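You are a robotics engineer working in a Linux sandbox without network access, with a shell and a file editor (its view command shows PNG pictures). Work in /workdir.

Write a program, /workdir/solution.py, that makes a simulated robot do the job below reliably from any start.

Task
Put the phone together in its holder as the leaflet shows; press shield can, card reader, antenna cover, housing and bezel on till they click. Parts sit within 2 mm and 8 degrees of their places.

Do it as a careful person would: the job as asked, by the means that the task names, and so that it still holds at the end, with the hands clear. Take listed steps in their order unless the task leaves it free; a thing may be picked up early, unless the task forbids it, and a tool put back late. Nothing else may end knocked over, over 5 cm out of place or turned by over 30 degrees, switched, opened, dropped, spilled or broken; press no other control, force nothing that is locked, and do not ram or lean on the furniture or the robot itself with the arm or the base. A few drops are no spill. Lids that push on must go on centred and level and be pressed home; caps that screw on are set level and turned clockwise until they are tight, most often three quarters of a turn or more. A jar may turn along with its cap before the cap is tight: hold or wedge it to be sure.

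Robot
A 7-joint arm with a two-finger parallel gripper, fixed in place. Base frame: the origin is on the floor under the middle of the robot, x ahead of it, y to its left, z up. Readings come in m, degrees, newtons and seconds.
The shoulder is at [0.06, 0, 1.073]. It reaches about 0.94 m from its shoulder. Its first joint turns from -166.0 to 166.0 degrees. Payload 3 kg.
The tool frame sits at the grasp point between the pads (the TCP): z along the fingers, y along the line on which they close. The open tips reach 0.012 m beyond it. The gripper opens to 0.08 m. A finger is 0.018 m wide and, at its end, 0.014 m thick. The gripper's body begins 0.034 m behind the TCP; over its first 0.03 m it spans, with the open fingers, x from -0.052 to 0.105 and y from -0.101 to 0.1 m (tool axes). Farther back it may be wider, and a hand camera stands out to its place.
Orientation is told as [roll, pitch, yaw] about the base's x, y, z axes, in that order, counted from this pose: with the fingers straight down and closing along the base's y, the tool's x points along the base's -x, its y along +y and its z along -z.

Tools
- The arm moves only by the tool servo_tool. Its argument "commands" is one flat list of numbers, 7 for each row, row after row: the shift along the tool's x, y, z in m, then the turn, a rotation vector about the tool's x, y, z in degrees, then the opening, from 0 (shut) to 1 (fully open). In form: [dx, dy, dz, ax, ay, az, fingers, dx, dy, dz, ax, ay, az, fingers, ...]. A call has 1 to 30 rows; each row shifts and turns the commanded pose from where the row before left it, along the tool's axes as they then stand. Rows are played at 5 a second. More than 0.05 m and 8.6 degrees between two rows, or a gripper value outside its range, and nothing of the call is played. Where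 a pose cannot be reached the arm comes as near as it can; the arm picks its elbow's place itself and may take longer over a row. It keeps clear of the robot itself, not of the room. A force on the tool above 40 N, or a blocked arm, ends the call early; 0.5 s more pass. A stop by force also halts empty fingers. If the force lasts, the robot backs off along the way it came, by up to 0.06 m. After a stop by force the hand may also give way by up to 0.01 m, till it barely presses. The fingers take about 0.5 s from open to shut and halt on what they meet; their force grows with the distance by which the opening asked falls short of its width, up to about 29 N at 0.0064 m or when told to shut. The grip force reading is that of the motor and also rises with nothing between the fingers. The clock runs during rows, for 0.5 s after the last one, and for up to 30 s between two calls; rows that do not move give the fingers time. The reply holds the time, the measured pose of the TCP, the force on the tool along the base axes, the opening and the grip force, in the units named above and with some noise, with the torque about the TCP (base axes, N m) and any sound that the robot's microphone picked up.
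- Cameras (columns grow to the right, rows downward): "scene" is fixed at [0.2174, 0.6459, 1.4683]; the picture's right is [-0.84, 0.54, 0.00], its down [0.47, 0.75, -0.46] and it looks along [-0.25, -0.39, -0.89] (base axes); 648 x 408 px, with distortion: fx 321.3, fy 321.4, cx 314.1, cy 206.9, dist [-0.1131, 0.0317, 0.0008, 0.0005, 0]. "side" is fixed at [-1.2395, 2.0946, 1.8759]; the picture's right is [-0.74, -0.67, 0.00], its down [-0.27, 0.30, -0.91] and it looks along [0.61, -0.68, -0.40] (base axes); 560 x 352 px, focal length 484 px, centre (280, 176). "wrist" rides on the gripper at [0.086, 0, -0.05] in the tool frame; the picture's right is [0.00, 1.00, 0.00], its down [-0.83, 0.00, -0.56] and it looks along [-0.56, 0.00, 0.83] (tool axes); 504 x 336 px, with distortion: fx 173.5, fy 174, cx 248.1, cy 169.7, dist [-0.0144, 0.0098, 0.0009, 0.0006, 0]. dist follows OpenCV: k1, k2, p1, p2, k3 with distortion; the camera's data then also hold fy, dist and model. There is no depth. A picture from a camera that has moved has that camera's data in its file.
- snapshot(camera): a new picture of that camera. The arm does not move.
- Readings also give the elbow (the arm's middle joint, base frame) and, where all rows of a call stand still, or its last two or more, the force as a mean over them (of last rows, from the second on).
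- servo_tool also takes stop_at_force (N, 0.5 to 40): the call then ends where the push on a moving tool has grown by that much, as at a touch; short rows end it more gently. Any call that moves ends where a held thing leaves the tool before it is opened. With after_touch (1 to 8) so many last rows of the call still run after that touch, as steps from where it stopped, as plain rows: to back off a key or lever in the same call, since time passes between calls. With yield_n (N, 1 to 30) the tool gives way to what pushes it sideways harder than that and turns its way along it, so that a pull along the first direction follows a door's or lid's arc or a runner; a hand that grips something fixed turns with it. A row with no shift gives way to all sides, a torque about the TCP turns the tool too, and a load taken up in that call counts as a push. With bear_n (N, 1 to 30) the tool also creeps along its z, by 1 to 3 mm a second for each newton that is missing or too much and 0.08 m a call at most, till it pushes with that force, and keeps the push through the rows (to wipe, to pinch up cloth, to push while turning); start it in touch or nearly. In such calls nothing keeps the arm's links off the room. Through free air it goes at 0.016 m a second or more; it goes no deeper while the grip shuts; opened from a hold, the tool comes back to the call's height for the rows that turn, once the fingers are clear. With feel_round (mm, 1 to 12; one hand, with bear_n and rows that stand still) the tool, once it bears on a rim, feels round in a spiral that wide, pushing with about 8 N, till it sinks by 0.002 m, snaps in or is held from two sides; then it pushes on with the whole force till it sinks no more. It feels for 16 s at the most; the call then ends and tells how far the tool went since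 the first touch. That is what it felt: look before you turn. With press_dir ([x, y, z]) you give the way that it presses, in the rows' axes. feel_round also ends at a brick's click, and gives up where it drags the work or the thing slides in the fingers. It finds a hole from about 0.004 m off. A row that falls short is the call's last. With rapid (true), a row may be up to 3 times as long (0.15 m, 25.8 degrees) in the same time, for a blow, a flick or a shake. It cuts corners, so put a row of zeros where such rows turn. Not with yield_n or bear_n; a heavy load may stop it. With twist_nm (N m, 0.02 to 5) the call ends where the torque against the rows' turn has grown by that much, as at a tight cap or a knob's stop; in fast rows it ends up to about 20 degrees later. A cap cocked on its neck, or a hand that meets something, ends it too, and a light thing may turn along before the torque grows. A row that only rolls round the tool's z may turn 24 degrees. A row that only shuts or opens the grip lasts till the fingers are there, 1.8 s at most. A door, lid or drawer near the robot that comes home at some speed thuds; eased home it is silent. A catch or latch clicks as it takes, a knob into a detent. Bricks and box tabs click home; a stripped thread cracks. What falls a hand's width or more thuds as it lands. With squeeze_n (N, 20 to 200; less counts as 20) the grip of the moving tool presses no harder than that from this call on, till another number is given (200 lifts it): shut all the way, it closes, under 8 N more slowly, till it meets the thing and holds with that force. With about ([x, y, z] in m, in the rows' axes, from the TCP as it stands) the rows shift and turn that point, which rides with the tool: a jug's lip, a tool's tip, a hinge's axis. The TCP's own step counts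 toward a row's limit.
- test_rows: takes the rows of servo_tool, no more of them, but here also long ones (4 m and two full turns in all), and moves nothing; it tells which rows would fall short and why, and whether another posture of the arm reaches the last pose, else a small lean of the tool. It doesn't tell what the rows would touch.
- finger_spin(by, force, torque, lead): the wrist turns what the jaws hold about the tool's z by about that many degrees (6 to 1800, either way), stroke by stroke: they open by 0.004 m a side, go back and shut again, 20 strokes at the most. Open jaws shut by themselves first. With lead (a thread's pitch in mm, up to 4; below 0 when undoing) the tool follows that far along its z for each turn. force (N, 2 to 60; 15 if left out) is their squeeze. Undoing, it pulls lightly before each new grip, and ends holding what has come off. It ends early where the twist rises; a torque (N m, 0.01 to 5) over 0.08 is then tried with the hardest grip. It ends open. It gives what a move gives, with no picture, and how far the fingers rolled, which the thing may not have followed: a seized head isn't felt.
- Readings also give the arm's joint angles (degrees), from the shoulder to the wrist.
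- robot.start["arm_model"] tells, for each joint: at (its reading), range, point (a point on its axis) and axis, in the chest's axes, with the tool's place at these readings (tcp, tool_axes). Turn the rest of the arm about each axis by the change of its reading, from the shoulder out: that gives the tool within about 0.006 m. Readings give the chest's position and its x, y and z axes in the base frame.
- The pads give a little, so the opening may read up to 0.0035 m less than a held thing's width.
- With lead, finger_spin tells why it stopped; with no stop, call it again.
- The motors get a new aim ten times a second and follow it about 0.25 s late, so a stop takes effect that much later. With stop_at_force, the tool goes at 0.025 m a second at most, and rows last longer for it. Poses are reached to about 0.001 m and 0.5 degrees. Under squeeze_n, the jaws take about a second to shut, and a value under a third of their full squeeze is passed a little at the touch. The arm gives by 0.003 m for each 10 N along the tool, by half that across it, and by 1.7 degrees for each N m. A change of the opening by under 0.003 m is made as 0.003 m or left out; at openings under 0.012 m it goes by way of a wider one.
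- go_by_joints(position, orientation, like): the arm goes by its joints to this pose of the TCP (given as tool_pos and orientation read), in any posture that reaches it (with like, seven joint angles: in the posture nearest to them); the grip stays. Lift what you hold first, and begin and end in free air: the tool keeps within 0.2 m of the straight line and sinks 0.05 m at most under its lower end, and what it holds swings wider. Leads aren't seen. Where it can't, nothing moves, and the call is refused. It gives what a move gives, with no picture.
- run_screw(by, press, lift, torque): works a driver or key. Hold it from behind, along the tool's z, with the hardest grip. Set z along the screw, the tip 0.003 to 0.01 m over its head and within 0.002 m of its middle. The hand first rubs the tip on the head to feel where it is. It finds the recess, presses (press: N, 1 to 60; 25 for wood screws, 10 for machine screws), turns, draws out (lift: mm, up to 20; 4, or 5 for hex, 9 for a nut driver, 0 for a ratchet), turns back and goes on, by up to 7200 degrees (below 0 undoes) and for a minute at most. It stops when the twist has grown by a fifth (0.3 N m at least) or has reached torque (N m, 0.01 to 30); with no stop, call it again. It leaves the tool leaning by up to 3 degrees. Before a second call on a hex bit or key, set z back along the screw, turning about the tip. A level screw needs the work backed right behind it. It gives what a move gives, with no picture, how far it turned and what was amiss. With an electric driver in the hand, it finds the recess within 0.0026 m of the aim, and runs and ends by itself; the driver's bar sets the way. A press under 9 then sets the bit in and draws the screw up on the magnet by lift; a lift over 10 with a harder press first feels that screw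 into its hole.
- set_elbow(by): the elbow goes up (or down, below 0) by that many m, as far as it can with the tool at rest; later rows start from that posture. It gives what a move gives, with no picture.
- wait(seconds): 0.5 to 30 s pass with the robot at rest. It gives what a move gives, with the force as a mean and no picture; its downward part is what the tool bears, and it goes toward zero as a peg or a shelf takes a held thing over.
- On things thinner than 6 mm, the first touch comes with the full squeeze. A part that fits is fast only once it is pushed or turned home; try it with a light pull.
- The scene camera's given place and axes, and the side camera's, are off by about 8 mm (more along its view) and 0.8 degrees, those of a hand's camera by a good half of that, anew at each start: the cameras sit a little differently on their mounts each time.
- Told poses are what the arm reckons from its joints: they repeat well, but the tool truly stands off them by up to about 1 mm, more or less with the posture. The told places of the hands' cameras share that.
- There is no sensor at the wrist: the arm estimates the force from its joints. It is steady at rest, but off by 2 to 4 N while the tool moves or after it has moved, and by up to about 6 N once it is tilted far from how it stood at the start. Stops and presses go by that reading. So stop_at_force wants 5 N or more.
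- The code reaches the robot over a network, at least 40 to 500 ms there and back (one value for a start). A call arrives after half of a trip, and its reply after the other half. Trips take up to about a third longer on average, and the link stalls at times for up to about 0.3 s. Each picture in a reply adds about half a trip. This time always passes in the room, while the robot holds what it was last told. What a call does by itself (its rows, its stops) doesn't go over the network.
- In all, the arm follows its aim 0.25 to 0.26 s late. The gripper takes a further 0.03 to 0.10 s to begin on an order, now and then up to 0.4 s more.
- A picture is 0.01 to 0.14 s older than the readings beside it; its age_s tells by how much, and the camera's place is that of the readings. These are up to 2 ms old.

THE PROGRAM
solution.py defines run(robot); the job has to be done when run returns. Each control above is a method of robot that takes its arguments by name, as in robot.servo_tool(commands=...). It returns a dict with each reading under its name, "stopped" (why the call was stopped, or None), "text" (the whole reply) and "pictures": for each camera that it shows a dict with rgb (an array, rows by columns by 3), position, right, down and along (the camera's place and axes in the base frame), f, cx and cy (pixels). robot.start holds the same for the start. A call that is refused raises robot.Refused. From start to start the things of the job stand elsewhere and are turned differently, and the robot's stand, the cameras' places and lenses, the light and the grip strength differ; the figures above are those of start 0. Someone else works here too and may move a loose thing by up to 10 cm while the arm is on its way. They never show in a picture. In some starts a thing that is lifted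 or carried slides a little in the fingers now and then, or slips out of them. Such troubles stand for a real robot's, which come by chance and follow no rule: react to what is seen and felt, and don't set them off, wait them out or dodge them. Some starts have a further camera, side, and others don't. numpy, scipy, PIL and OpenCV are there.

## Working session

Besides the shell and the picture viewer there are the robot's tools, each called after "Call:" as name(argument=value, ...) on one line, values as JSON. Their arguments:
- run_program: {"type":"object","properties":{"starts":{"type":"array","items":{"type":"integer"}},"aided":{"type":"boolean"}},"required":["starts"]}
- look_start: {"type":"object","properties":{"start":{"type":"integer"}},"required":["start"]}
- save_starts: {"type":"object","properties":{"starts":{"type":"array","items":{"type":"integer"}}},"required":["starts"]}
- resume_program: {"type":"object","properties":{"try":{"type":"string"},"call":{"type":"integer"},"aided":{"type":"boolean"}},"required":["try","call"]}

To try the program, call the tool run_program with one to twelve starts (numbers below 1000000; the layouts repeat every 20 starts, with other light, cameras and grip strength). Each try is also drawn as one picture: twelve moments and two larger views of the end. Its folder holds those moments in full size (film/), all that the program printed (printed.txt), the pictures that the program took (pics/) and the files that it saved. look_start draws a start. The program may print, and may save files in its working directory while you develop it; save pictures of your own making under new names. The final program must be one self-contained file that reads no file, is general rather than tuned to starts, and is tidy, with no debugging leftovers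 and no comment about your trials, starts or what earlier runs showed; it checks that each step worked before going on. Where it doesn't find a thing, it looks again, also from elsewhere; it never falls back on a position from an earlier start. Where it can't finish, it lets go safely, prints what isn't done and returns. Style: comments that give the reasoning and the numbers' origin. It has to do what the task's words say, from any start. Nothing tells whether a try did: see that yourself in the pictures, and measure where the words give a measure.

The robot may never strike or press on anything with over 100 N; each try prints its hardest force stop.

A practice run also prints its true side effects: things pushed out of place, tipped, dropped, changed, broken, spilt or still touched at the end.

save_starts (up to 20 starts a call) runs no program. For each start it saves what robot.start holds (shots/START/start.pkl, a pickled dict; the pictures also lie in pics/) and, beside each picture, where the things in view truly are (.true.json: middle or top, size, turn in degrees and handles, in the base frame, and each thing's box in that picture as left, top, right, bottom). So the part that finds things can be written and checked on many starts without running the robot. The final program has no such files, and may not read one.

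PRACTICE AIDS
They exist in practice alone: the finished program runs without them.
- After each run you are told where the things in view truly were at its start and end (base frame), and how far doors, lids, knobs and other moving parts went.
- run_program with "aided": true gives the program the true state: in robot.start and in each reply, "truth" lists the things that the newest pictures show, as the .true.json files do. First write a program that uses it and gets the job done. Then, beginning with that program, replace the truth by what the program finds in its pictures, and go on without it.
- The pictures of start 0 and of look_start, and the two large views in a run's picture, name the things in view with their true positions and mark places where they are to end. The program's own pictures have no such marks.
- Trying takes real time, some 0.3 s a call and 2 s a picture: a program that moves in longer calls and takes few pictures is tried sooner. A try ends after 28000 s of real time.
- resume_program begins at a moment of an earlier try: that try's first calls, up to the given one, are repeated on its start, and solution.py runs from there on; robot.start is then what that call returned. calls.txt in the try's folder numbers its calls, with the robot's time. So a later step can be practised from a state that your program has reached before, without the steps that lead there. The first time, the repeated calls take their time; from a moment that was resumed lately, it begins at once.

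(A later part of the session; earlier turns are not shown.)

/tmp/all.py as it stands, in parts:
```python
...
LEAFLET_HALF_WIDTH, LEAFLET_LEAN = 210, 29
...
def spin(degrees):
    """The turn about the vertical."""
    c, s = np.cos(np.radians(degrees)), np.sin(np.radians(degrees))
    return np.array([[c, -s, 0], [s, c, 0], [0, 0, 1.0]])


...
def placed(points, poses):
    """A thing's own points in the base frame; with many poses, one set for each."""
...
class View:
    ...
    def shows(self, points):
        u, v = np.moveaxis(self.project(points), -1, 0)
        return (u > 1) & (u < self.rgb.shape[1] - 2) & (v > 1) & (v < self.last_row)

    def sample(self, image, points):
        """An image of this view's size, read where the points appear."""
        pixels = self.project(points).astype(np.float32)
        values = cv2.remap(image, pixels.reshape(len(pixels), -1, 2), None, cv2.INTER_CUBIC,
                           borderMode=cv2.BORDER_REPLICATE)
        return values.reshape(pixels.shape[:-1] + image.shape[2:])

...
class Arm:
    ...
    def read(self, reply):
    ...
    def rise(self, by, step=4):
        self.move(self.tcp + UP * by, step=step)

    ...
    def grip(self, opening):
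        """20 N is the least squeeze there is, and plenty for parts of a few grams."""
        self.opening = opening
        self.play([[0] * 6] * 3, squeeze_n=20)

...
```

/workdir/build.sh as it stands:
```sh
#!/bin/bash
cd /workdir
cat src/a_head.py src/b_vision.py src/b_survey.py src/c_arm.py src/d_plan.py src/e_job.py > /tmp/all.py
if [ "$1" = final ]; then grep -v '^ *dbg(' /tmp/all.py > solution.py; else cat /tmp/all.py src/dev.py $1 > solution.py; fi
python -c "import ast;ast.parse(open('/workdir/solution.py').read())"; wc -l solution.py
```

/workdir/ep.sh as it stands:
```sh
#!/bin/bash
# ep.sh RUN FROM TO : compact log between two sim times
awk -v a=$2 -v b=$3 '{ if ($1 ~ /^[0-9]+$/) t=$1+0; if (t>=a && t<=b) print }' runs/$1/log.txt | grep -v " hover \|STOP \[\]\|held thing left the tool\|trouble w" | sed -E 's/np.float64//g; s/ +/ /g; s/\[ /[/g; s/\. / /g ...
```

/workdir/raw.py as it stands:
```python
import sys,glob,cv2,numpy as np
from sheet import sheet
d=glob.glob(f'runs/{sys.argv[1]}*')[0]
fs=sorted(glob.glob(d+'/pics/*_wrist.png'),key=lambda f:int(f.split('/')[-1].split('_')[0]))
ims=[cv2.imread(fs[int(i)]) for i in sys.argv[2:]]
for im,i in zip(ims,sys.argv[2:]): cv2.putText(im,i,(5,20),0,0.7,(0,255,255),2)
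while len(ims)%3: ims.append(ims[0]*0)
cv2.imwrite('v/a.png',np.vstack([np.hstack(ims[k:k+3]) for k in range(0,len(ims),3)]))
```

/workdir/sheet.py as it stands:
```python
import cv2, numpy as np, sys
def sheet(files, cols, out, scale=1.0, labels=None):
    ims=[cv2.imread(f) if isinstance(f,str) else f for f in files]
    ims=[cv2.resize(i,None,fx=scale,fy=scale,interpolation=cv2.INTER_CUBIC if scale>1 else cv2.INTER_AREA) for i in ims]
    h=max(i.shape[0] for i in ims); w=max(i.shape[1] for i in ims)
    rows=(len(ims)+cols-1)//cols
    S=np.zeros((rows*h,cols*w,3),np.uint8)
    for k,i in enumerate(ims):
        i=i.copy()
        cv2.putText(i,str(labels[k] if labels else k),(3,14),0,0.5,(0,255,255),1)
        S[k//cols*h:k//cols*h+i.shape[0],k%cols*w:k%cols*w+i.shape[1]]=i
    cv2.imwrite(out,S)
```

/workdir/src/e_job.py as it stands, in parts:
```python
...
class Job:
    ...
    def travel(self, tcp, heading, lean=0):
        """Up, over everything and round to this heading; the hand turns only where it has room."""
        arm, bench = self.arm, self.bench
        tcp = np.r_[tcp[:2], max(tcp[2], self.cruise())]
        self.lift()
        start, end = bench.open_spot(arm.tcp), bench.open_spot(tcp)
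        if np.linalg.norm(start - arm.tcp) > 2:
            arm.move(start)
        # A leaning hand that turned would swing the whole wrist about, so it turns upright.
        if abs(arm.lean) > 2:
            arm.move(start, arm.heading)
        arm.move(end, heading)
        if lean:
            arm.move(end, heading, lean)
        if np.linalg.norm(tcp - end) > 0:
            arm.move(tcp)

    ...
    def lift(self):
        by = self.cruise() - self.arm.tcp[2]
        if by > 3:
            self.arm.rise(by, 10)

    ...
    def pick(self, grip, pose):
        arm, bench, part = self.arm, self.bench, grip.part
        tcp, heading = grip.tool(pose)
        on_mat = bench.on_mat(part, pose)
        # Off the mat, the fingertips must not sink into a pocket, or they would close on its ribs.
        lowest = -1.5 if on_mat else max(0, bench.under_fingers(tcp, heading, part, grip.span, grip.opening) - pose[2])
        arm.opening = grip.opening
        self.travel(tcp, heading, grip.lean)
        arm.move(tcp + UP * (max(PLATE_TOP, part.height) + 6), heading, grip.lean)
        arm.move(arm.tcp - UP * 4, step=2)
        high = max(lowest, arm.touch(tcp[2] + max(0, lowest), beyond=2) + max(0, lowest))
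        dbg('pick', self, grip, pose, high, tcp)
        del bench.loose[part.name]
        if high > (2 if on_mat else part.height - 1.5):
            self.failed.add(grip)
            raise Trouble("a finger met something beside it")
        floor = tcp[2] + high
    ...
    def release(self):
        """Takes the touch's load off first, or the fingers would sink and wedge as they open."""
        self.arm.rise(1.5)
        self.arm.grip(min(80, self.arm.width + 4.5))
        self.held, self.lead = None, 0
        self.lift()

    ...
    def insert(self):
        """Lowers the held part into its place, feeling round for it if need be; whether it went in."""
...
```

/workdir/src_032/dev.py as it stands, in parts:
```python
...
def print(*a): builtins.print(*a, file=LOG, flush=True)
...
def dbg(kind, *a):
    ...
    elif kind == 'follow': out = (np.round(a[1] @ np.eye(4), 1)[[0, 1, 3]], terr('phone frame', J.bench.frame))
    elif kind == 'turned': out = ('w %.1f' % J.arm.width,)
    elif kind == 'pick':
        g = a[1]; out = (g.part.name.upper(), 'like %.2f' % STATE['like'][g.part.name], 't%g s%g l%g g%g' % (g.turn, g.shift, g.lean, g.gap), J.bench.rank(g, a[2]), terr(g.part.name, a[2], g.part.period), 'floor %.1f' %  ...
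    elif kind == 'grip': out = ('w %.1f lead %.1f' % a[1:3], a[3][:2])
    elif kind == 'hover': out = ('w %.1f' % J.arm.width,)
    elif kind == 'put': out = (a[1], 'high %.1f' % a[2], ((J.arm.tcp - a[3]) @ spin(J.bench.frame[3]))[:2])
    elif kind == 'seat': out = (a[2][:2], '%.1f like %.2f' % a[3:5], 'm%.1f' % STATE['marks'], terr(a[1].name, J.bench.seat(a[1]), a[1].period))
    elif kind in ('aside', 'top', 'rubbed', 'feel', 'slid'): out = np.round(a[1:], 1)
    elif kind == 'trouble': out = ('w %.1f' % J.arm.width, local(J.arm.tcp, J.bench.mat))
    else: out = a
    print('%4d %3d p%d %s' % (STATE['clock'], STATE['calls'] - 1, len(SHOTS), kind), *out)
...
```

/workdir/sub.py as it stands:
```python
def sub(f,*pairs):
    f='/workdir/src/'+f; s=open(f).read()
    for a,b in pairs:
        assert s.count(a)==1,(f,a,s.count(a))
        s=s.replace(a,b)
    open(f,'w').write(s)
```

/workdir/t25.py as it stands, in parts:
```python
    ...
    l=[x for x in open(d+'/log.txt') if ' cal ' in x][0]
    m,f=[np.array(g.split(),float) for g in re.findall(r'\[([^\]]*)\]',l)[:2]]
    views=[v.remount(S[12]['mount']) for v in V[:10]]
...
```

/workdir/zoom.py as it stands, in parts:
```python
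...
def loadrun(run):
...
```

Call:
resume_program(try="033_start307", call=127, aided=true)

```text
start 307: the program ran to its end; ended at 283 s after 1 calls; force stops 0; side effects: ph frame is still touched; picture: runs/036_start307/film.png
truly, at the start (base frame, m): main camera middle [0.481, 0.464, 0.751], turned -8.0 degrees; small camera middle [0.361, 0.511, 0.751], turned -116.0 degrees; earpiece middle [0.281, 0.594, 0.75], turned 47.0 degrees; loudspeaker middle [0.594, 0.587, 0.75], turned -125.0 degrees; charging port middle [0.632, 0.566, 0.749], turned -13.0 degrees; haptic motor middle [0.527, 0.628, 0.75], turned -155.0 degrees; main board middle [0.346, 0.672, 0.75], turned -45.0 degrees; pouch battery middle [0.387, 0.713, 0.751], turned 149.0 degrees; shield can middle [0.457, 0.54, 0.749], turned -114.0 degrees; card reader middle [0.559, 0.547, 0.749], turned -23.0 degrees; antenna cover middle [0.322, 0.558, 0.749], turned 151.0 degrees; back housing middle [0.297, 0.742, 0.754], turned -45.0 degrees; camera bezel middle [0.568, 0.466, 0.75], turned 57.0 degrees
truly, at the end (base frame, m): main camera middle [0.453, 0.661, 0.778], turned -46.0 degrees; small camera middle [0.464, 0.65, 0.778], turned -45.0 degrees; earpiece middle [0.476, 0.638, 0.777], turned -45.0 degrees; loudspeaker middle [0.594, 0.587, 0.75], turned -125.0 degrees; charging port middle [0.632, 0.566, 0.749], turned -13.0 degrees; main board middle [0.346, 0.672, 0.75], turned -45.0 degrees; pouch battery middle [0.388, 0.713, 0.751], turned 149.0 degrees; shield can middle [0.458, 0.54, 0.749], turned -114.0 degrees; card reader middle [0.559, 0.547, 0.749], turned -23.0 degrees; antenna cover middle [0.322, 0.558, 0.749], turned 151.0 degrees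; back housing middle [0.297, 0.742, 0.754], turned -45.0 degrees; camera bezel middle [0.568, 0.466, 0.75], turned 58.0 degrees; phone frame middle [0.428, 0.612, 0.774], turned -45.0 degrees; work tray middle [0.428, 0.612, 0.756], turned -45.0 degrees; phone leaflet middle [0.664, 0.782, 0.873], turned -33.0 degrees
END 1 s real 282.8 s sim 2 calls
```

```bash
cd /workdir && cp final_033.py solution.py; for d in runs/035_start307 runs/036_start307; do grep -v "chest\|elbow\|joints allow" $d/log.txt | cut -c1-260; done; ls runs/036_start307/pics
```

```text
clock: 281.2
tool_pos: [0.4759, 0.6378, 0.7886]
orientation: [-0.1, 0.1, -44.8]
wrist_force: [-0.7, 0.8, 5.5]
moment: [-0.23, -0.02, 0.01]
grip_width: 0.009
finger_force: 17.7
joint angles: [57.7, 60.5, -1.2, 65.9, 1.5, 53.6, 101.0]
[('phone frame', [0.428, 0.612, 0.774], [0.765, 0.782], 0), ('earpiece', [0.475, 0.638, 0.778], [0.775, 0.781], 0)]
[('phone frame', [0.428, 0.612, 0.774], [0.765, 0.782], 0), ('earpiece', [0.475, 0.638, 0.778], [0.775, 0.781], 0)]
clock: 282.8
tool_pos: [0.4752, 0.6371, 0.787]
orientation: [-0.4, 0.1, -44.8]
wrist_force: [-1.0, -2.4, 1.8]
mean force: [-0.94, -1.54, 2.71]
moment: [-0.2, 0.07, -0.01]
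grip_width: 0.0158
finger_force: 20.2
joint angles: [57.7, 60.7, -1.2, 65.7, 1.5, 54.0, 101.0]
[('phone frame', [0.428, 0.612, 0.774], [0.765, 0.783], 0), ('earpiece', [0.476, 0.638, 0.777], [0.774, 0.78], 0)]
[('phone frame', [0.428, 0.612, 0.774], [0.765, 0.783], 0), ('earpiece', [0.476, 0.638, 0.777], [0.774, 0.78], 0)]
154_wrist.json
154_wrist.png
```

```bash
cd /workdir && cat > /tmp/p.py <<'EOF'
import sys; sys.path.insert(0,'/workdir')
from sub import sub
sub('e_job.py',
('''        """Takes the touch's load off first, or the fingers would sink and wedge as they open."""
        self.arm.rise(1.5)
        self.arm.grip(min(80, self.arm.width + 4.5))
''','''        """Takes the touch's load off first, or the fingers would sink as they open and close on the pocket's ribs."""
        arm, touched = self.arm, self.arm.tcp[2]
        while arm.tcp[2] < touched + 0.3:
            arm.rise(1.5)
        dbg('rose', self, arm.tcp[2] - touched)
        arm.grip(min(80, arm.width + 4.5))
        if arm.width > arm.opening + 1:  # something keeps them apart, so they still hold it
            arm.grip(min(80, arm.width + 3))
'''))
sub('dev.py',("('aside', 'top', 'rubbed', 'feel', 'slid')","('aside', 'top', 'rubbed', 'feel', 'slid', 'rose')"))
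EOF
python /tmp/p.py; ./build.sh; for s in 300 303 309 313; do echo $s; cat runs/033_start$s/printed.txt; done
```

```text
1588 solution.py
300
charging port: the fingers are empty
shield can: stopped in row 16: the held thing left the tool; the commanded pose is now the measured one
303
loudspeaker: the fingers are empty
309
haptic motor: the fingers are empty
313
main board: stopped in row 15: the held thing left the tool; the commanded pose is now the measured one
```

```bash
cd /workdir && python - <<'EOF'
import sys; sys.path.insert(0,'/workdir')
from sub import sub
sub('e_job.py',
('''        arm.opening = grip.opening
        self.travel(tcp, heading, grip.lean)
''','''        self.lift()
        arm.opening = grip.opening
        self.travel(tcp, heading, grip.lean)
'''))
EOF
./build.sh; ls -lt v | head -40; ls v | grep -i leaf; ls runs/002_start1/pics runs/003_start2/pics | head -60
```

```text
1589 solution.py
total 5420
-rw-r--r-- 1 agent agent  637650 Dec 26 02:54 a.png
-rw-r--r-- 1 agent agent 1095385 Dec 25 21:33 a0.png
-rw-r--r-- 1 agent agent 1183718 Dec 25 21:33 a1.png
-rw-r--r-- 1 agent agent 1072127 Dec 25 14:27 c.png
-rw-r--r-- 1 agent agent 1552792 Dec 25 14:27 b.png
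runs/002_start1/pics:
000_scene.json
000_scene.png
000_side.json
000_side.png
000_wrist.json
000_wrist.png

runs/003_start2/pics:
000_scene.json
000_scene.png
000_side.json
000_side.png
000_wrist.json
000_wrist.png
002_wrist.json
002_wrist.png
```

```bash
cd /workdir && cat > leaf.py <<'EOF'
import sys; sys.argv=['x']
exec(open('zoom.py').read().split("if __name__")[0])
S,V,fr,leaf=loadrun(sys.argv[1] if len(sys.argv)>1 else '032_start234')
tilt=Rotation.from_euler("x",90-LEAFLET_LEAN,degrees=True)
xs=np.arange(-215,215,.33); ys=np.arange(305,-5,-.33)
P=np.stack(np.meshgrid(xs,ys),-1); P=np.dstack([P,0*P[...,0]])
W=placed(tilt.apply(P.reshape(-1,3)),leaf).reshape(P.shape)
tot=0;wt=1e-9
n=np.array(spin(leaf[3]))@tilt.apply([0,0,1.])
for v in V[:24]:
    r=W-v.position; d=np.maximum(r@v.axes[2],1); w=(v.shows(W)*(np.abs(r@n)/d**3*1e4)**3*(r@v.axes[2]>20))[...,None]
    tot=tot+v.sample(v.rgb,W)*w; wt=wt+w
cv2.imwrite('v/a.png',np.uint8(np.clip(tot/wt*1.3,0,255))[...,::-1])
EOF
OMP_NUM_THREADS=1 timeout 500 python leaf.py
```

```text
(no output)
```

View /workdir/v/a.png

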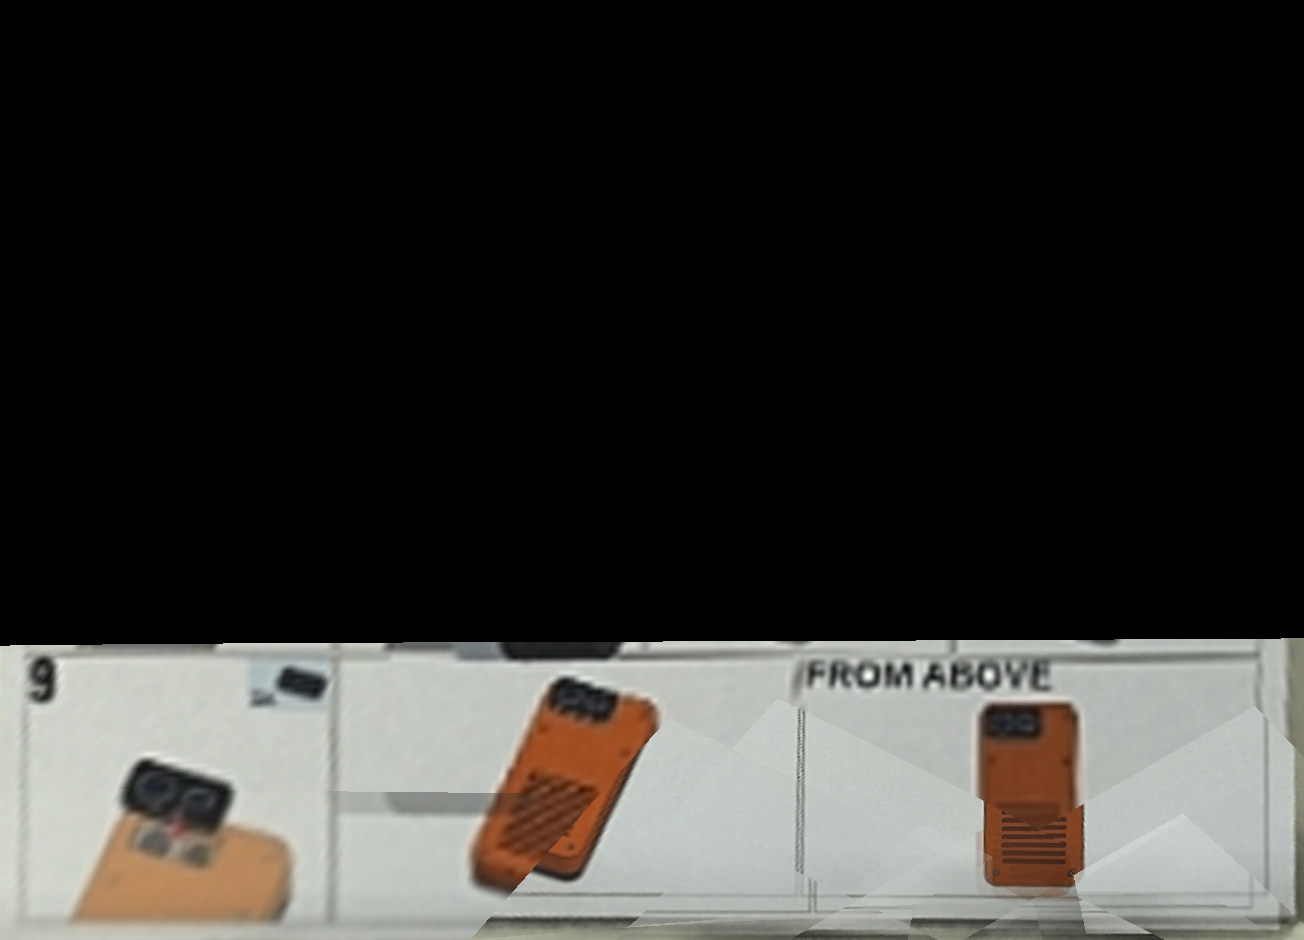

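```bash
cd /workdir && head -30 l1.py; for d in runs/00[2-8]*; do echo $d $(ls $d/pics | grep -c wrist.png); done; ls o0 o1 pics | head -30; cat runs/002_start1/solution.py | head -50
```

```text
import sys; sys.path.insert(0,'src')
from core import *
from data import load
from sheet import sheet
ims=[]
for n in (5,9,14,17):
    S,T=load(n); s=[s for s in S if s['tag']=='over'][0]
    C=pickle.load(open('cal20.pkl','rb'))[n]
    from cal1 import fix,ortho
    p=fix(s['pic'],C); L=T['phone leaflet']; R=spin(L['yaw']); o=np.array(L['centre'])-R[:,1]*.0965; o[2]=.74
    up=R@[0,np.sin(np.radians(29)),np.cos(np.radians(29))]
    im=ortho(p,o+up*.1,R[:,0],up,.46,.24,.0005)
    for x in range(-200,201,50): cv2.putText(im,str(x),(int((x+230)*2),470),0,.4,(0,0,255)); cv2.line(im,(int((x+230)*2),0),(int((x+230)*2),480),(0,255,0))
    for y in range(0,201,50): cv2.line(im,(0,int((220-y)*2)),(920,int((220-y)*2)),(0,255,0))
    ims.append(im)
sheet(ims,2,'v/a.png')
runs/002_start1 1
runs/003_start2 2
runs/004_start2 7
runs/005_start2 21
runs/006_start5 74
runs/007_start5 33
runs/008_start5 12
o0
o1

pics:cat: runs/002_start1/solution.py: No such file or directory
```

```bash
cd /workdir && python raw.py 004_start2 1 2 3 4 5 6
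```

```text
(no output)
```

View /workdir/v/a.png

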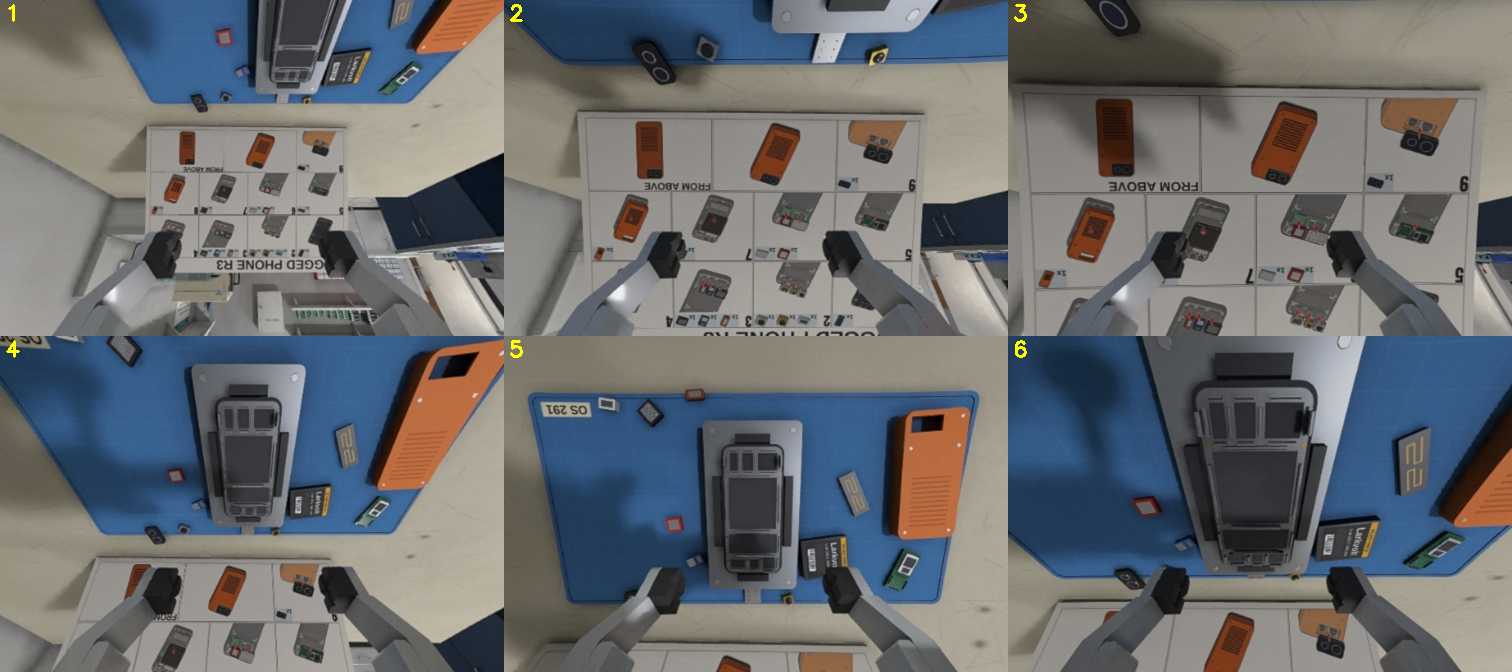

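Call:
run_program(starts=[307,310,311,312,314,315,316,317,318,327,329,320], aided=true)

```text
start 307: the program ran to its end; ended at 1111 s after 569 calls; force stops 0; side effects: none; picture: runs/037_start307/film.png
truly, at the start (base frame, m): main camera middle [0.481, 0.464, 0.751], turned -8.0 degrees; small camera middle [0.361, 0.511, 0.751], turned -116.0 degrees; earpiece middle [0.281, 0.594, 0.75], turned 47.0 degrees; loudspeaker middle [0.594, 0.587, 0.75], turned -125.0 degrees; charging port middle [0.632, 0.566, 0.749], turned -13.0 degrees; haptic motor middle [0.527, 0.628, 0.75], turned -155.0 degrees; main board middle [0.346, 0.672, 0.75], turned -45.0 degrees; pouch battery middle [0.387, 0.713, 0.751], turned 149.0 degrees; shield can middle [0.457, 0.54, 0.749], turned -114.0 degrees; card reader middle [0.559, 0.547, 0.749], turned -23.0 degrees; antenna cover middle [0.322, 0.558, 0.749], turned 151.0 degrees; back housing middle [0.297, 0.742, 0.754], turned -45.0 degrees; camera bezel middle [0.568, 0.466, 0.75], turned 57.0 degrees
truly, at the end (base frame, m): pouch battery middle [0.422, 0.606, 0.778], turned -45.0 degrees; back housing middle [0.428, 0.612, 0.779], turned -45.0 degrees; camera bezel middle [0.459, 0.656, 0.787], turned -45.0 degrees; phone frame middle [0.428, 0.612, 0.774], turned -45.0 degrees; work tray middle [0.428, 0.612, 0.756], turned -45.0 degrees; phone leaflet middle [0.664, 0.782, 0.873], turned -33.0 degrees
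END 1140 s real 1110.1 s sim 570 calls

start 310: the program ran to its end; ended at 1006 s after 544 calls; force stops 0; side effects: none; picture: runs/037_start310/film.png
truly, at the start (base frame, m): main camera middle [0.47, 0.443, 0.751], turned 161.0 degrees; small camera middle [0.429, 0.414, 0.751], turned -145.0 degrees; earpiece middle [0.45, 0.349, 0.75], turned -142.0 degrees; loudspeaker middle [0.464, 0.298, 0.75], turned 63.0 degrees; charging port middle [0.327, 0.583, 0.749], turned 142.0 degrees; haptic motor middle [0.434, 0.479, 0.75], turned 179.0 degrees; main board middle [0.24, 0.496, 0.75], turned -45.0 degrees; pouch battery middle [0.293, 0.549, 0.751], turned -45.0 degrees; shield can middle [0.404, 0.371, 0.749], turned -9.0 degrees; card reader middle [0.493, 0.409, 0.749], turned -118.0 degrees; antenna cover middle [0.197, 0.436, 0.749], turned -78.0 degrees; back housing middle [0.191, 0.566, 0.754], turned -45.0 degrees; camera bezel middle [0.387, 0.301, 0.75], turned 56.0 degrees; phone frame middle [0.322, 0.435, 0.774], turned -45.0 degrees; work tray middle [0.322, 0.435, 0.756], turned -45.0 degrees
truly, at the end (base frame, m): main board middle [0.344, 0.458, 0.777], turned -45.0 degrees; pouch battery middle [0.315, 0.429, 0.778], turned -45.0 degrees; antenna cover middle [0.288, 0.401, 0.782], turned 134.0 degrees; back housing middle [0.322, 0.435, 0.779], turned -45.0 degrees; camera bezel middle [0.352, 0.479, 0.787], turned -45.0 degrees; phone frame middle [0.322, 0.435, 0.774], turned -45.0 degrees; work tray middle [0.322, 0.435, 0.756], turned -45.0 degrees; phone leaflet middle [0.5, 0.642, 0.873], turned -53.0 degrees
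END 1032 s real 1006.2 s sim 545 calls

start 311: the program ran to its end; ended at 1134 s after 552 calls; force stops 1, the hardest at 40 N; side effects: none; picture: runs/037_start311/film.png
truly, at the start (base frame, m): main camera middle [0.59, 0.455, 0.751], turned -111.0 degrees; earpiece middle [0.527, 0.426, 0.75], turned -103.0 degrees; loudspeaker middle [0.569, 0.407, 0.75], turned -139.0 degrees; charging port middle [0.556, 0.466, 0.749], turned 128.0 degrees; main board middle [0.303, 0.592, 0.75], turned 98.0 degrees; pouch battery middle [0.472, 0.643, 0.751], turned 132.0 degrees; shield can middle [0.522, 0.354, 0.749], turned 13.0 degrees; card reader middle [0.614, 0.578, 0.749], turned 89.0 degrees; antenna cover middle [0.427, 0.581, 0.749], turned 103.0 degrees; back housing middle [0.368, 0.672, 0.754], turned -45.0 degrees; camera bezel middle [0.65, 0.418, 0.75], turned -114.0 degrees
truly, at the end (base frame, m): main board middle [0.521, 0.563, 0.777], turned -45.0 degrees; pouch battery middle [0.492, 0.535, 0.778], turned -45.0 degrees; back housing middle [0.499, 0.541, 0.779], turned -45.0 degrees; camera bezel middle [0.53, 0.585, 0.787], turned -45.0 degrees; phone frame middle [0.499, 0.541, 0.774], turned -45.0 degrees; work tray middle [0.499, 0.541, 0.756], turned -45.0 degrees; phone leaflet middle [0.774, 0.674, 0.873], turned -37.0 degrees
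END 1121 s real 1133.7 s sim 553 calls

start 312: the program ran to its end; ended at 894 s after 483 calls; force stops 1, the hardest at 40 N; side effects: none; picture: runs/037_start312/film.png
truly, at the start (base frame, m): main camera middle [0.352, 0.363, 0.751], turned -135.0 degrees; small camera middle [0.345, 0.491, 0.751], turned -105.0 degrees; earpiece middle [0.257, 0.335, 0.75], turned -104.0 degrees; loudspeaker middle [0.211, 0.4, 0.75], turned 0.0 degrees; charging port middle [0.383, 0.496, 0.749], turned -127.0 degrees; haptic motor middle [0.376, 0.344, 0.75], turned 43.0 degrees; main board middle [0.046, 0.555, 0.75], turned 87.0 degrees; pouch battery middle [0.202, 0.607, 0.751], turned 34.0 degrees; shield can middle [0.31, 0.4, 0.749], turned 134.0 degrees; card reader middle [0.276, 0.642, 0.749], turned 26.0 degrees; antenna cover middle [0.175, 0.531, 0.749], turned 0.0 degrees; back housing middle [0.12, 0.636, 0.754], turned -45.0 degrees; camera bezel middle [0.354, 0.571, 0.75], turned 90.0 degrees
truly, at the end (base frame, m): main board middle [0.274, 0.528, 0.777], turned -45.0 degrees; pouch battery middle [0.245, 0.5, 0.778], turned -45.0 degrees; back housing middle [0.251, 0.506, 0.779], turned -45.0 degrees; camera bezel middle [0.282, 0.55, 0.787], turned -45.0 degrees; phone frame middle [0.251, 0.506, 0.774], turned -45.0 degrees; work tray middle [0.251, 0.506, 0.756], turned -45.0 degrees; phone leaflet middle [0.443, 0.758, 0.873], turned -34.0 degrees
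END 1023 s real 893.8 s sim 484 calls

start 314: the program ran to its end; ended at 931 s after 511 calls; force stops 0; side effects: none; picture: runs/037_start314/film.png
truly, at the start (base frame, m): main camera middle [0.382, 0.464, 0.751], turned 18.0 degrees; small camera middle [0.429, 0.619, 0.751], turned 57.0 degrees; earpiece middle [0.553, 0.513, 0.75], turned 60.0 degrees; loudspeaker middle [0.296, 0.46, 0.75], turned -115.0 degrees; charging port middle [0.379, 0.662, 0.749], turned 145.0 degrees; haptic motor middle [0.361, 0.374, 0.75], turned -4.0 degrees; main board middle [0.242, 0.648, 0.75], turned -69.0 degrees; pouch battery middle [0.293, 0.69, 0.751], turned -45.0 degrees; shield can middle [0.462, 0.518, 0.749], turned 133.0 degrees; card reader middle [0.492, 0.563, 0.749], turned -112.0 degrees; antenna cover middle [0.233, 0.508, 0.749], turned -77.0 degrees; back housing middle [0.191, 0.707, 0.754], turned -45.0 degrees; camera bezel middle [0.412, 0.424, 0.75], turned 79.0 degrees; phone frame middle [0.322, 0.576, 0.774], turned -45.0 degrees; work tray middle [0.322, 0.576, 0.756], turned -45.0 degrees
truly, at the end (base frame, m): main board middle [0.344, 0.599, 0.777], turned -45.0 degrees; pouch battery middle [0.315, 0.57, 0.778], turned -45.0 degrees; antenna cover middle [0.287, 0.543, 0.782], turned 135.0 degrees; back housing middle [0.322, 0.577, 0.779], turned -45.0 degrees; camera bezel middle [0.353, 0.62, 0.787], turned -45.0 degrees; phone frame middle [0.322, 0.577, 0.774], turned -45.0 degrees; work tray middle [0.322, 0.576, 0.756], turned -45.0 degrees; phone leaflet middle [0.426, 0.823, 0.873], turned -48.0 degrees
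END 966 s real 931.2 s sim 512 calls

start 315: the program ran to its end; ended at 1138 s after 546 calls; force stops 1, the hardest at 40 N; side effects: none; picture: runs/037_start315/film.png
truly, at the start (base frame, m): main camera middle [0.049, 0.566, 0.751], turned -34.0 degrees; small camera middle [0.429, 0.489, 0.751], turned 48.0 degrees; earpiece middle [0.292, 0.299, 0.75], turned 118.0 degrees; loudspeaker middle [0.378, 0.508, 0.75], turned 108.0 degrees; charging port middle [0.366, 0.442, 0.749], turned -51.0 degrees; haptic motor middle [0.339, 0.559, 0.75], turned 148.0 degrees; main board middle [0.1, 0.497, 0.75], turned -51.0 degrees; pouch battery middle [0.222, 0.619, 0.751], turned -45.0 degrees; shield can middle [0.318, 0.403, 0.749], turned 47.0 degrees; card reader middle [0.303, 0.614, 0.749], turned 153.0 degrees; antenna cover middle [0.158, 0.54, 0.749], turned -168.0 degrees; back housing middle [0.12, 0.636, 0.754], turned -45.0 degrees; camera bezel middle [0.223, 0.37, 0.75], turned -53.0 degrees
truly, at the end (base frame, m): back housing middle [0.251, 0.506, 0.779], turned -45.0 degrees; camera bezel middle [0.282, 0.55, 0.787], turned -45.0 degrees; phone frame middle [0.251, 0.506, 0.774], turned -45.0 degrees; work tray middle [0.251, 0.506, 0.756], turned -45.0 degrees; phone leaflet middle [0.483, 0.71, 0.873], turned -53.0 degrees
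truly, parts that move: postal box front wall turns from 90 (shut) to 0 (open) degrees: -0 at the start, -0 to -0 on the way, -0 at the end
END 1132 s real 1137.0 s sim 547 calls

start 316: the program ran to its end; ended at 869 s after 482 calls; force stops 1, the hardest at 40 N; side effects: none; picture: runs/037_start316/film.png
truly, at the start (base frame, m): main camera middle [0.334, 0.639, 0.751], turned -129.0 degrees; small camera middle [0.368, 0.321, 0.751], turned -87.0 degrees; earpiece middle [0.394, 0.291, 0.75], turned -41.0 degrees; loudspeaker middle [0.515, 0.327, 0.75], turned -89.0 degrees; charging port middle [0.547, 0.385, 0.749], turned 57.0 degrees; haptic motor middle [0.564, 0.31, 0.75], turned 11.0 degrees; main board middle [0.31, 0.496, 0.75], turned -45.0 degrees; pouch battery middle [0.363, 0.549, 0.751], turned -45.0 degrees; shield can middle [0.429, 0.241, 0.749], turned -135.0 degrees; card reader middle [0.388, 0.596, 0.749], turned 33.0 degrees; antenna cover middle [0.27, 0.455, 0.749], turned -45.0 degrees; back housing middle [0.262, 0.566, 0.754], turned -45.0 degrees; camera bezel middle [0.331, 0.344, 0.75], turned 136.0 degrees; phone frame middle [0.392, 0.435, 0.774], turned -45.0 degrees; work tray middle [0.392, 0.435, 0.756], turned -45.0 degrees; phone leaflet middle [0.639, 0.585, 0.873], turned -42.0 degrees
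truly, at the end (base frame, m): back housing middle [0.393, 0.435, 0.779], turned -45.0 degrees; camera bezel middle [0.424, 0.479, 0.787], turned -45.0 degrees; phone frame middle [0.393, 0.435, 0.774], turned -45.0 degrees; work tray middle [0.393, 0.435, 0.756], turned -45.0 degrees; phone leaflet middle [0.639, 0.585, 0.873], turned -42.0 degrees
END 996 s real 868.6 s sim 483 calls

start 317: the program ran to its end; ended at 1039 s after 557 calls; force stops 0; side effects: none; picture: runs/037_start317/film.png
truly, at the start (base frame, m): main camera middle [0.355, 0.366, 0.751], turned 78.0 degrees; small camera middle [0.281, 0.378, 0.751], turned -154.0 degrees; earpiece middle [0.437, 0.296, 0.75], turned 79.0 degrees; loudspeaker middle [0.38, 0.31, 0.75], turned -135.0 degrees; charging port middle [0.453, 0.539, 0.749], turned -131.0 degrees; haptic motor middle [0.433, 0.376, 0.75], turned 179.0 degrees; main board middle [0.178, 0.492, 0.75], turned 124.0 degrees; pouch battery middle [0.328, 0.584, 0.751], turned -45.0 degrees; shield can middle [0.525, 0.445, 0.749], turned 25.0 degrees; card reader middle [0.455, 0.407, 0.749], turned 28.0 degrees; antenna cover middle [0.284, 0.486, 0.749], turned -150.0 degrees; back housing middle [0.226, 0.601, 0.754], turned -45.0 degrees; camera bezel middle [0.421, 0.573, 0.75], turned -45.0 degrees; phone frame middle [0.357, 0.47, 0.774], turned -45.0 degrees; work tray middle [0.357, 0.47, 0.756], turned -45.0 degrees
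truly, at the end (base frame, m): pouch battery middle [0.351, 0.464, 0.778], turned -45.0 degrees; back housing middle [0.357, 0.471, 0.779], turned -45.0 degrees; camera bezel middle [0.388, 0.514, 0.787], turned -46.0 degrees; phone frame middle [0.357, 0.471, 0.774], turned -45.0 degrees; work tray middle [0.357, 0.47, 0.756], turned -45.0 degrees; phone leaflet middle [0.628, 0.603, 0.873], turned -33.0 degrees
END 1144 s real 1039.2 s sim 558 calls

start 318: the program ran to its end; ended at 1067 s after 553 calls; force stops 1, the hardest at 40 N; side effects: none; picture: runs/037_start318/film.png
truly, at the start (base frame, m): main camera middle [0.469, 0.494, 0.751], turned -61.0 degrees; small camera middle [0.279, 0.753, 0.751], turned -140.0 degrees; earpiece middle [0.363, 0.677, 0.75], turned -58.0 degrees; loudspeaker middle [0.521, 0.523, 0.75], turned 108.0 degrees; charging port middle [0.404, 0.642, 0.749], turned 32.0 degrees; haptic motor middle [0.339, 0.423, 0.75], turned 16.0 degrees; main board middle [0.26, 0.622, 0.75], turned 31.0 degrees; pouch battery middle [0.293, 0.69, 0.751], turned -45.0 degrees; shield can middle [0.263, 0.486, 0.749], turned 96.0 degrees; card reader middle [0.399, 0.376, 0.749], turned 124.0 degrees; antenna cover middle [0.17, 0.578, 0.749], turned -112.0 degrees; back housing middle [0.182, 0.679, 0.754], turned -44.0 degrees; camera bezel middle [0.459, 0.532, 0.75], turned -134.0 degrees
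truly, at the end (base frame, m): pouch battery middle [0.316, 0.57, 0.778], turned -45.0 degrees; back housing middle [0.322, 0.577, 0.779], turned -45.0 degrees; camera bezel middle [0.353, 0.62, 0.787], turned -45.0 degrees; phone frame middle [0.322, 0.577, 0.774], turned -45.0 degrees; work tray middle [0.322, 0.576, 0.756], turned -45.0 degrees; phone leaflet middle [0.578, 0.736, 0.873], turned -54.0 degrees
END 1118 s real 1066.5 s sim 554 calls

start 327: the program ran to its end; ended at 1059 s after 560 calls; force stops 0; side effects: none; picture: runs/037_start327/film.png
truly, at the start (base frame, m): main camera middle [0.481, 0.464, 0.751], turned -8.0 degrees; earpiece middle [0.281, 0.594, 0.75], turned 47.0 degrees; loudspeaker middle [0.594, 0.587, 0.75], turned -125.0 degrees; charging port middle [0.632, 0.566, 0.749], turned -13.0 degrees; haptic motor middle [0.527, 0.628, 0.75], turned -155.0 degrees; main board middle [0.346, 0.672, 0.75], turned -45.0 degrees; pouch battery middle [0.388, 0.713, 0.751], turned 149.0 degrees; shield can middle [0.458, 0.54, 0.749], turned -114.0 degrees; card reader middle [0.559, 0.547, 0.749], turned -23.0 degrees; antenna cover middle [0.322, 0.558, 0.749], turned 151.0 degrees; back housing middle [0.297, 0.742, 0.754], turned -45.0 degrees; camera bezel middle [0.568, 0.466, 0.75], turned 57.0 degrees
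truly, at the end (base frame, m): pouch battery middle [0.422, 0.606, 0.778], turned -45.0 degrees; back housing middle [0.428, 0.612, 0.779], turned -45.0 degrees; camera bezel middle [0.459, 0.656, 0.787], turned -45.0 degrees; phone frame middle [0.428, 0.612, 0.774], turned -45.0 degrees; work tray middle [0.428, 0.612, 0.756], turned -45.0 degrees; phone leaflet middle [0.664, 0.782, 0.873], turned -33.0 degrees
END 1110 s real 1058.5 s sim 561 calls

start 329: the program ran to its end; ended at 1399 s after 652 calls; force stops 0; side effects: none; picture: runs/037_start329/film.png
truly, at the start (base frame, m): main camera middle [0.395, 0.665, 0.751], turned 86.0 degrees; earpiece middle [0.368, 0.703, 0.749], turned -165.0 degrees; loudspeaker middle [0.388, 0.433, 0.75], turned -135.0 degrees; charging port middle [0.447, 0.505, 0.749], turned -34.0 degrees; haptic motor middle [0.354, 0.597, 0.75], turned 74.0 degrees; main board middle [0.199, 0.544, 0.75], turned -72.0 degrees; pouch battery middle [0.234, 0.779, 0.751], turned -119.0 degrees; shield can middle [0.41, 0.624, 0.749], turned -167.0 degrees; card reader middle [0.289, 0.729, 0.749], turned 154.0 degrees; antenna cover middle [0.151, 0.593, 0.749], turned -12.0 degrees; back housing middle [0.127, 0.706, 0.754], turned -47.0 degrees; camera bezel middle [0.33, 0.403, 0.75], turned 12.0 degrees
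truly, at the end (base frame, m): back housing middle [0.286, 0.612, 0.779], turned -45.0 degrees; camera bezel middle [0.317, 0.656, 0.787], turned -45.0 degrees; phone frame middle [0.286, 0.612, 0.774], turned -45.0 degrees; work tray middle [0.286, 0.612, 0.756], turned -45.0 degrees; phone leaflet middle [0.502, 0.759, 0.873], turned -48.0 degrees
truly, parts that move: postal box front wall turns from 90 (shut) to 0 (open) degrees: -0 at the start, -0 to -0 on the way, -0 at the end
END 1467 s real 1399.1 s sim 653 calls

start 320: the program ran to its end; ended at 1028 s after 584 calls; force stops 1, the hardest at 40 N; side effects: none; picture: runs/037_start320/film.png
truly, at the start (base frame, m): main camera middle [0.486, 0.492, 0.751], turned 83.0 degrees; small camera middle [0.343, 0.636, 0.751], turned 165.0 degrees; earpiece middle [0.364, 0.313, 0.75], turned -15.0 degrees; loudspeaker middle [0.414, 0.414, 0.75], turned 158.0 degrees; charging port middle [0.419, 0.547, 0.749], turned 136.0 degrees; haptic motor middle [0.426, 0.482, 0.75], turned -36.0 degrees; main board middle [0.13, 0.536, 0.75], turned 69.0 degrees; pouch battery middle [0.293, 0.619, 0.751], turned -45.0 degrees; shield can middle [0.523, 0.449, 0.749], turned -113.0 degrees; card reader middle [0.297, 0.376, 0.749], turned -121.0 degrees; antenna cover middle [0.199, 0.48, 0.749], turned -57.0 degrees; back housing middle [0.191, 0.636, 0.754], turned -45.0 degrees; camera bezel middle [0.399, 0.356, 0.75], turned 84.0 degrees; phone frame middle [0.322, 0.506, 0.774], turned -45.0 degrees; work tray middle [0.322, 0.506, 0.756], turned -45.0 degrees
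truly, at the end (base frame, m): pouch battery middle [0.316, 0.499, 0.778], turned -45.0 degrees; back housing middle [0.322, 0.506, 0.779], turned -45.0 degrees; camera bezel middle [0.353, 0.549, 0.787], turned -45.0 degrees; phone frame middle [0.322, 0.506, 0.774], turned -45.0 degrees; work tray middle [0.322, 0.506, 0.756], turned -45.0 degrees; phone leaflet middle [0.456, 0.746, 0.873], turned -38.0 degrees
END 1118 s real 1027.5 s sim 585 calls
```

```bash
cd /workdir; cat > anom.py <<'EOF'
"""anom.py RUNPREFIX : unusual lines and statistics of a batch"""
import sys,glob,re,numpy as np,collections
st=collections.defaultdict(list)
for d in sorted(glob.glob(f'runs/{sys.argv[1]}*')):
    L=open(d+'/log.txt').read().split('\n'); out=[]; part=''; puts=0
    for l in L:
        w=l.split()
        if len(w)<2: continue
        k=w[3] if len(w)>3 and w[0].isdigit() else ''
        if k=='pick':
            part=re.search(r'pick ([A-Z ]+) like',l).group(1).split()[-1][:7] if 'CAMERA like' not in l else w[4]; puts=0
            st['floor'].append(float(re.search(r'floor (\S+)',l).group(1)))
            if ' None ' in l: out.append(f'{w[0]} {part} aside')
        elif k=='put':
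            puts+=1; h=float(re.search(r'high (\S+)',l).group(1))
            if puts==1: st['put'].append(h); st['put '+part].append(h)
            if puts>2: out.append(f'{w[0]} {part} put#{puts} {h}')
        elif k=='rose': st['rose'].append(float(l.split('[')[1].strip(' ]')))
        elif k=='top':
            h=float(l.split('[')[1].strip(' ]')); st['top'].append(h)
            if abs(h)>.8: out.append(f'{w[0]} {part} top {h}')
        elif k in('rubbed','slid','chaos'): out.append(f'{w[0]} {part} {k} '+' '.join(w[4:]))
        elif k=='seat':
            like=float(re.search(r'like (\S+)',l).group(1)); st['seatlike'].append(like)
            if like<.9: out.append(f'{w[0]} {part} seatlike {like}')
        elif k=='survey':
            out.append(f'{w[0]} srv'+re.sub(r"[\[\]',]",'',l.split('missing')[1].split('low')[0]).rstrip())
        elif k=='cal': st['deck'].append(float(re.findall(r'\[([^\]]*)\]',l)[1].split()[2]))
        elif k=='round':
            a,b=map(float,re.findall(r'array\(\[(\S+)\]',l)); st['round'].append(a-b)
        elif k=='press': st['press'].append(float(w[4]) if w[4][0].isdigit() else 0)
        elif not k and not l.startswith('   ') and w[0]!='FINAL': out.append(l[:70])
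        elif l.startswith('   HEARD') or 'reach' in l: out.append(l.strip()[:90])
        elif w[0]=='FINAL': out.append(l[:200])
    print(d[-3:],' | '.join(out))
for k,v in st.items():
    if not k.startswith('put '): print(k,len(v),np.round(np.percentile(v,[0,5,50,95,100]),1))
print({k[4:]:round(float(np.mean(np.array(v)>.8)),2) for k,v in st.items() if k.startswith('put ')})
EOF
python anom.py 037
```

```text
Traceback (most recent call last):
  File "/workdir/anom.py", line 30, in <module>
    a,b=map(float,re.findall(r'array\(\[(\S+)\]',l)); st['round'].append(a-b)
    ^^^
ValueError: could not convert string to float: '13.3])'
```

```bash
cd /workdir && sed -i "s/a,b=map(float,re.findall(r'array\\\\(\\\\\[(\\\\S+)\\\\\]',l))/a,b=map(float,re.findall(r'array\\\\(\\\\[([-0-9.]+)',l))/" anom.py && grep -n "a,b=" anom.py && python anom.py 037
```

```text
30:            a,b=map(float,re.findall(r'array\(\[([-0-9.]+)',l)); st['round'].append(a-b)Traceback (most recent call last):
  File "/workdir/anom.py", line 18, in <module>
    elif k=='rose': st['rose'].append(float(l.split('[')[1].strip(' ]')))
                                            ~~~~~~~~~~~~^^^
IndexError: list index out of range
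```

```bash
cd /workdir && grep -m2 " rose \| top " runs/037_start307/log.txt; grep -m1 " press " runs/037_start307/log.txt; sed -i "s/float(l.split('\[')\[1\].strip(' \]'))/float(w[-1])/g" anom.py; python anom.py 037
```

```text
 196  75 p27 rose 2.0
 208  82 p28 top 0.0
 723 355 p55 press 7.5 16.1 True
307 128 srv | 315 PORT aside | 413 LOUDSPE aside | 515 MOTOR aside | 642 COVER aside | FINAL 13 []
310 117 srv | 219 MAIN aside | 301 MAIN top 1.8 | 316 MAIN rubbed -0.2 | 380 PORT aside | 512 MOTOR aside | 811 READER top -1.2 | FINAL 13 []
311 134 srv | 179 SMALL aside | 768 READER aside | 873 BATTERY aside | FINAL 13 []
312 117 srv | 337 LOUDSPE aside | FINAL 13 []
314 112 srv | 308 PORT aside | 508 COVER aside | FINAL 13 [('camera bezel', '[ 0.8  0.6 -2. ] 0 t0')]
315 136 srv | 425 MOTOR aside | antenna cover: a finger met something beside it | 604 srv | 832 READER aside | FINAL 13 []
316 120 srv | 783 BEZEL aside | FINAL 13 []
317 120 srv | 389 srv | 557 COVER aside | 952 BEZEL aside | FINAL 13 []
318 124 srv | 257 EARPIEC aside | 362 PORT aside | 445 LOUDSPE aside | 718 CAN aside | FINAL 13 []
320 113 srv | 159 SMALL aside | 324 PORT aside | 546 COVER put#3 1.7 | 835 HOUSING put#3 3.3 | 840 HOUSING put#4 6.2 | 999 BEZEL put#3 1.9 | FINAL 13 []
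327 122 srv | 298 PORT aside | 390 LOUDSPE aside | 488 MOTOR aside | 604 COVER aside | FINAL 13 []
329 126 srv earpiece | 238 MAIN aside | 352 srv earpiece | 533 EARPIEC aside | 748 MOTOR aside | 915 BOARD aside | 1018 CAN aside | 1170 BATTERY aside | FINAL 13 []
round 12 [6.6 6.7 7.3 8.6 8.7]
deck 12 [746.8 746.9 747.2 748.4 748.7]
floor 192 [-0.5 -0.2  0.1  0.3  7.1]
put 157 [-1.5 -0.8  0.   1.2  3.3]
rose 191 [0.3 0.7 1.  1.8 2.5]
seatlike 256 [1.1 1.2 1.7 2.4 3. ]
top 256 [-1.2 -0.4 -0.1  0.3  1.8]
press 60 [ 0.   0.   9.8 18.  19.5]
{'SMALL': 0.08, 'MAIN': 0.17, 'EARPIEC': 0.25, 'PORT': 0.08, 'LOUDSPE': 0.08, 'MOTOR': 0.08, 'COVER': 0.08, 'BOARD': 0.0, 'CAN': 0.0, 'READER': 0.0, 'BATTERY': 0.25, 'HOUSING': 0.15, 'BEZEL': 0.08}
```

```bash
cd /workdir && for d in runs/037*; do python - $d <<'EOF'
import sys,re,numpy as np
t=open(sys.argv[1]+'/log.txt').read()
c=re.search(r' cal .*',t).group(0); z=float(re.findall(r'\[([^\]]*)\]',c)[1].split()[2])
print(sys.argv[1][-3:],z,'floor',np.median([float(x) for x in re.findall(r'floor (\S+)',t)]),'top',np.median([float(x) for x in re.findall(r' top (\S+)',t)]).round(1),'again',t.count('TOUCH again'),'first',re.findall(r'TOUCH again (.*)',t.split(' cal ')[0]))
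EOF
done; ./ep.sh 037_start320 800 1030 | head -50; ./ep.sh 037_start315 520 620
```

```text
307 747.0 floor 0.1 top -0.1 again 1 first []
310 747.3 floor -0.2 top -0.2 again 2 first []
311 747.1 floor 0.2 top 0.1 again 2 first []
312 747.2 floor 0.0 top -0.1 again 0 first []
314 748.7 floor 0.0 top -0.2 again 1 first []
315 747.2 floor 0.15000000000000002 top 0.0 again 2 first []
316 747.7 floor 0.0 top -0.1 again 0 first []
317 747.0 floor 0.1 top 0.0 again 1 first []
318 747.1 floor 0.0 top -0.1 again 2 first []
320 747.1 floor 0.05 top -0.1 again 2 first []
327 748.1 floor -0.1 top -0.2 again 0 first []
329 746.8 floor 0.2 top 0.0 again 1 first []
808 p63 pick BACK HOUSING like 2.26 t90 s0 l0 g4 0 [0.4 -0.1 -0.1] -0 t0 floor -0.0
813 p63 grip w 59.5 lead 2.9 
823 p63 put [0 0] high 3.3
829 p63 put [-1.2 0 ] high 3.4
 TOUCH again 6.5 3.3
835 p63 put [0 -1.2] high 3.3
840 p63 put [0 1.2] high 6.2
850 p63 aside 3.0
851 p63 rose 0.9
857 p64 seat [0.6 0.1] -0.8 like 1.66 m2.2 [0.4 -0.1 -0.1] -0 t0
864 p64 top -0.1
866 p65 seat [0.7 0.2] -0.4 like 2.09 m2.7 [0.1 -0.1 -0.1] -0 t0
874 p65 top 0.0
877 p66 seat [0.4 -0.1] -0.4 like 3.04 m3.2 [0.5 -0.1 -0.1] -0 t0
883 p66 top 0.0
885 p67 seat [-0.1 -0.1] -0.3 like 1.66 m3.1 [-0.2 -0.1 -0.1] -0 t0
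893 p67 top -0.2
903 p69 follow [0.1 0.2 -0 ] [-0.1 0.5 17.9] -0 t0
916 p70 pick BACK HOUSING like 2.27 t90 s0 l0 g4 0 [-0.3 0 -0.1] 0 t0 floor 0.1
921 p70 grip w 59.5 lead 2.6 
930 p70 put [0 0] high 0.8
931 p70 rose 0.7
935 p71 seat [0.1 0.5] -0.1 like 1.77 m2.6 [-0.1 0.5 1.2] -0 t0
941 p71 top 0.2
951 p71 press 10.5 18.6 True
965 p72 pick CAMERA BEZEL like 1.61 t0 s0 l0 g4 0 [-0.2 -0.1 -0.1] -0 t0 floor -0.0
970 p72 grip w 19.0 lead 1.7 
984 p72 put [0 0] high 2.3
991 p72 put [-1.2 0 ] high 1.9
999 p72 put [-1.2 0 ] high 1.9
1000 p72 rose 1.1
1004 p73 seat [0 0.1] -0.3 like 1.71 m2.6 [-0 0.3 1.6] -0 t0
1010 p73 top -0.1
1024 p73 press 15.0 27.0 True
FINAL 13 []
525 p43 top 0.2
527 p44 seat [-0.3 0.2] 0.0 like 1.36 m1.9 [-0.4 -0.2 -0.2] 0 t0
535 p44 top -0.2
550 p45 pick ANTENNA COVER like 1.23 t0 s0 l0 g4 0 [-28 -22.5 -0.2] 3 t0 floor 3.8
cover: a finger met something beside it
562 p47 follow [0 -0.2 -0.1] [-0.6 0.2 17.8] 0 t0
604 p61 srv [] low []
```

```bash
cd /workdir && cp -r src src_037 && ./build.sh chaos.py
```

```text
1616 solution.py
```

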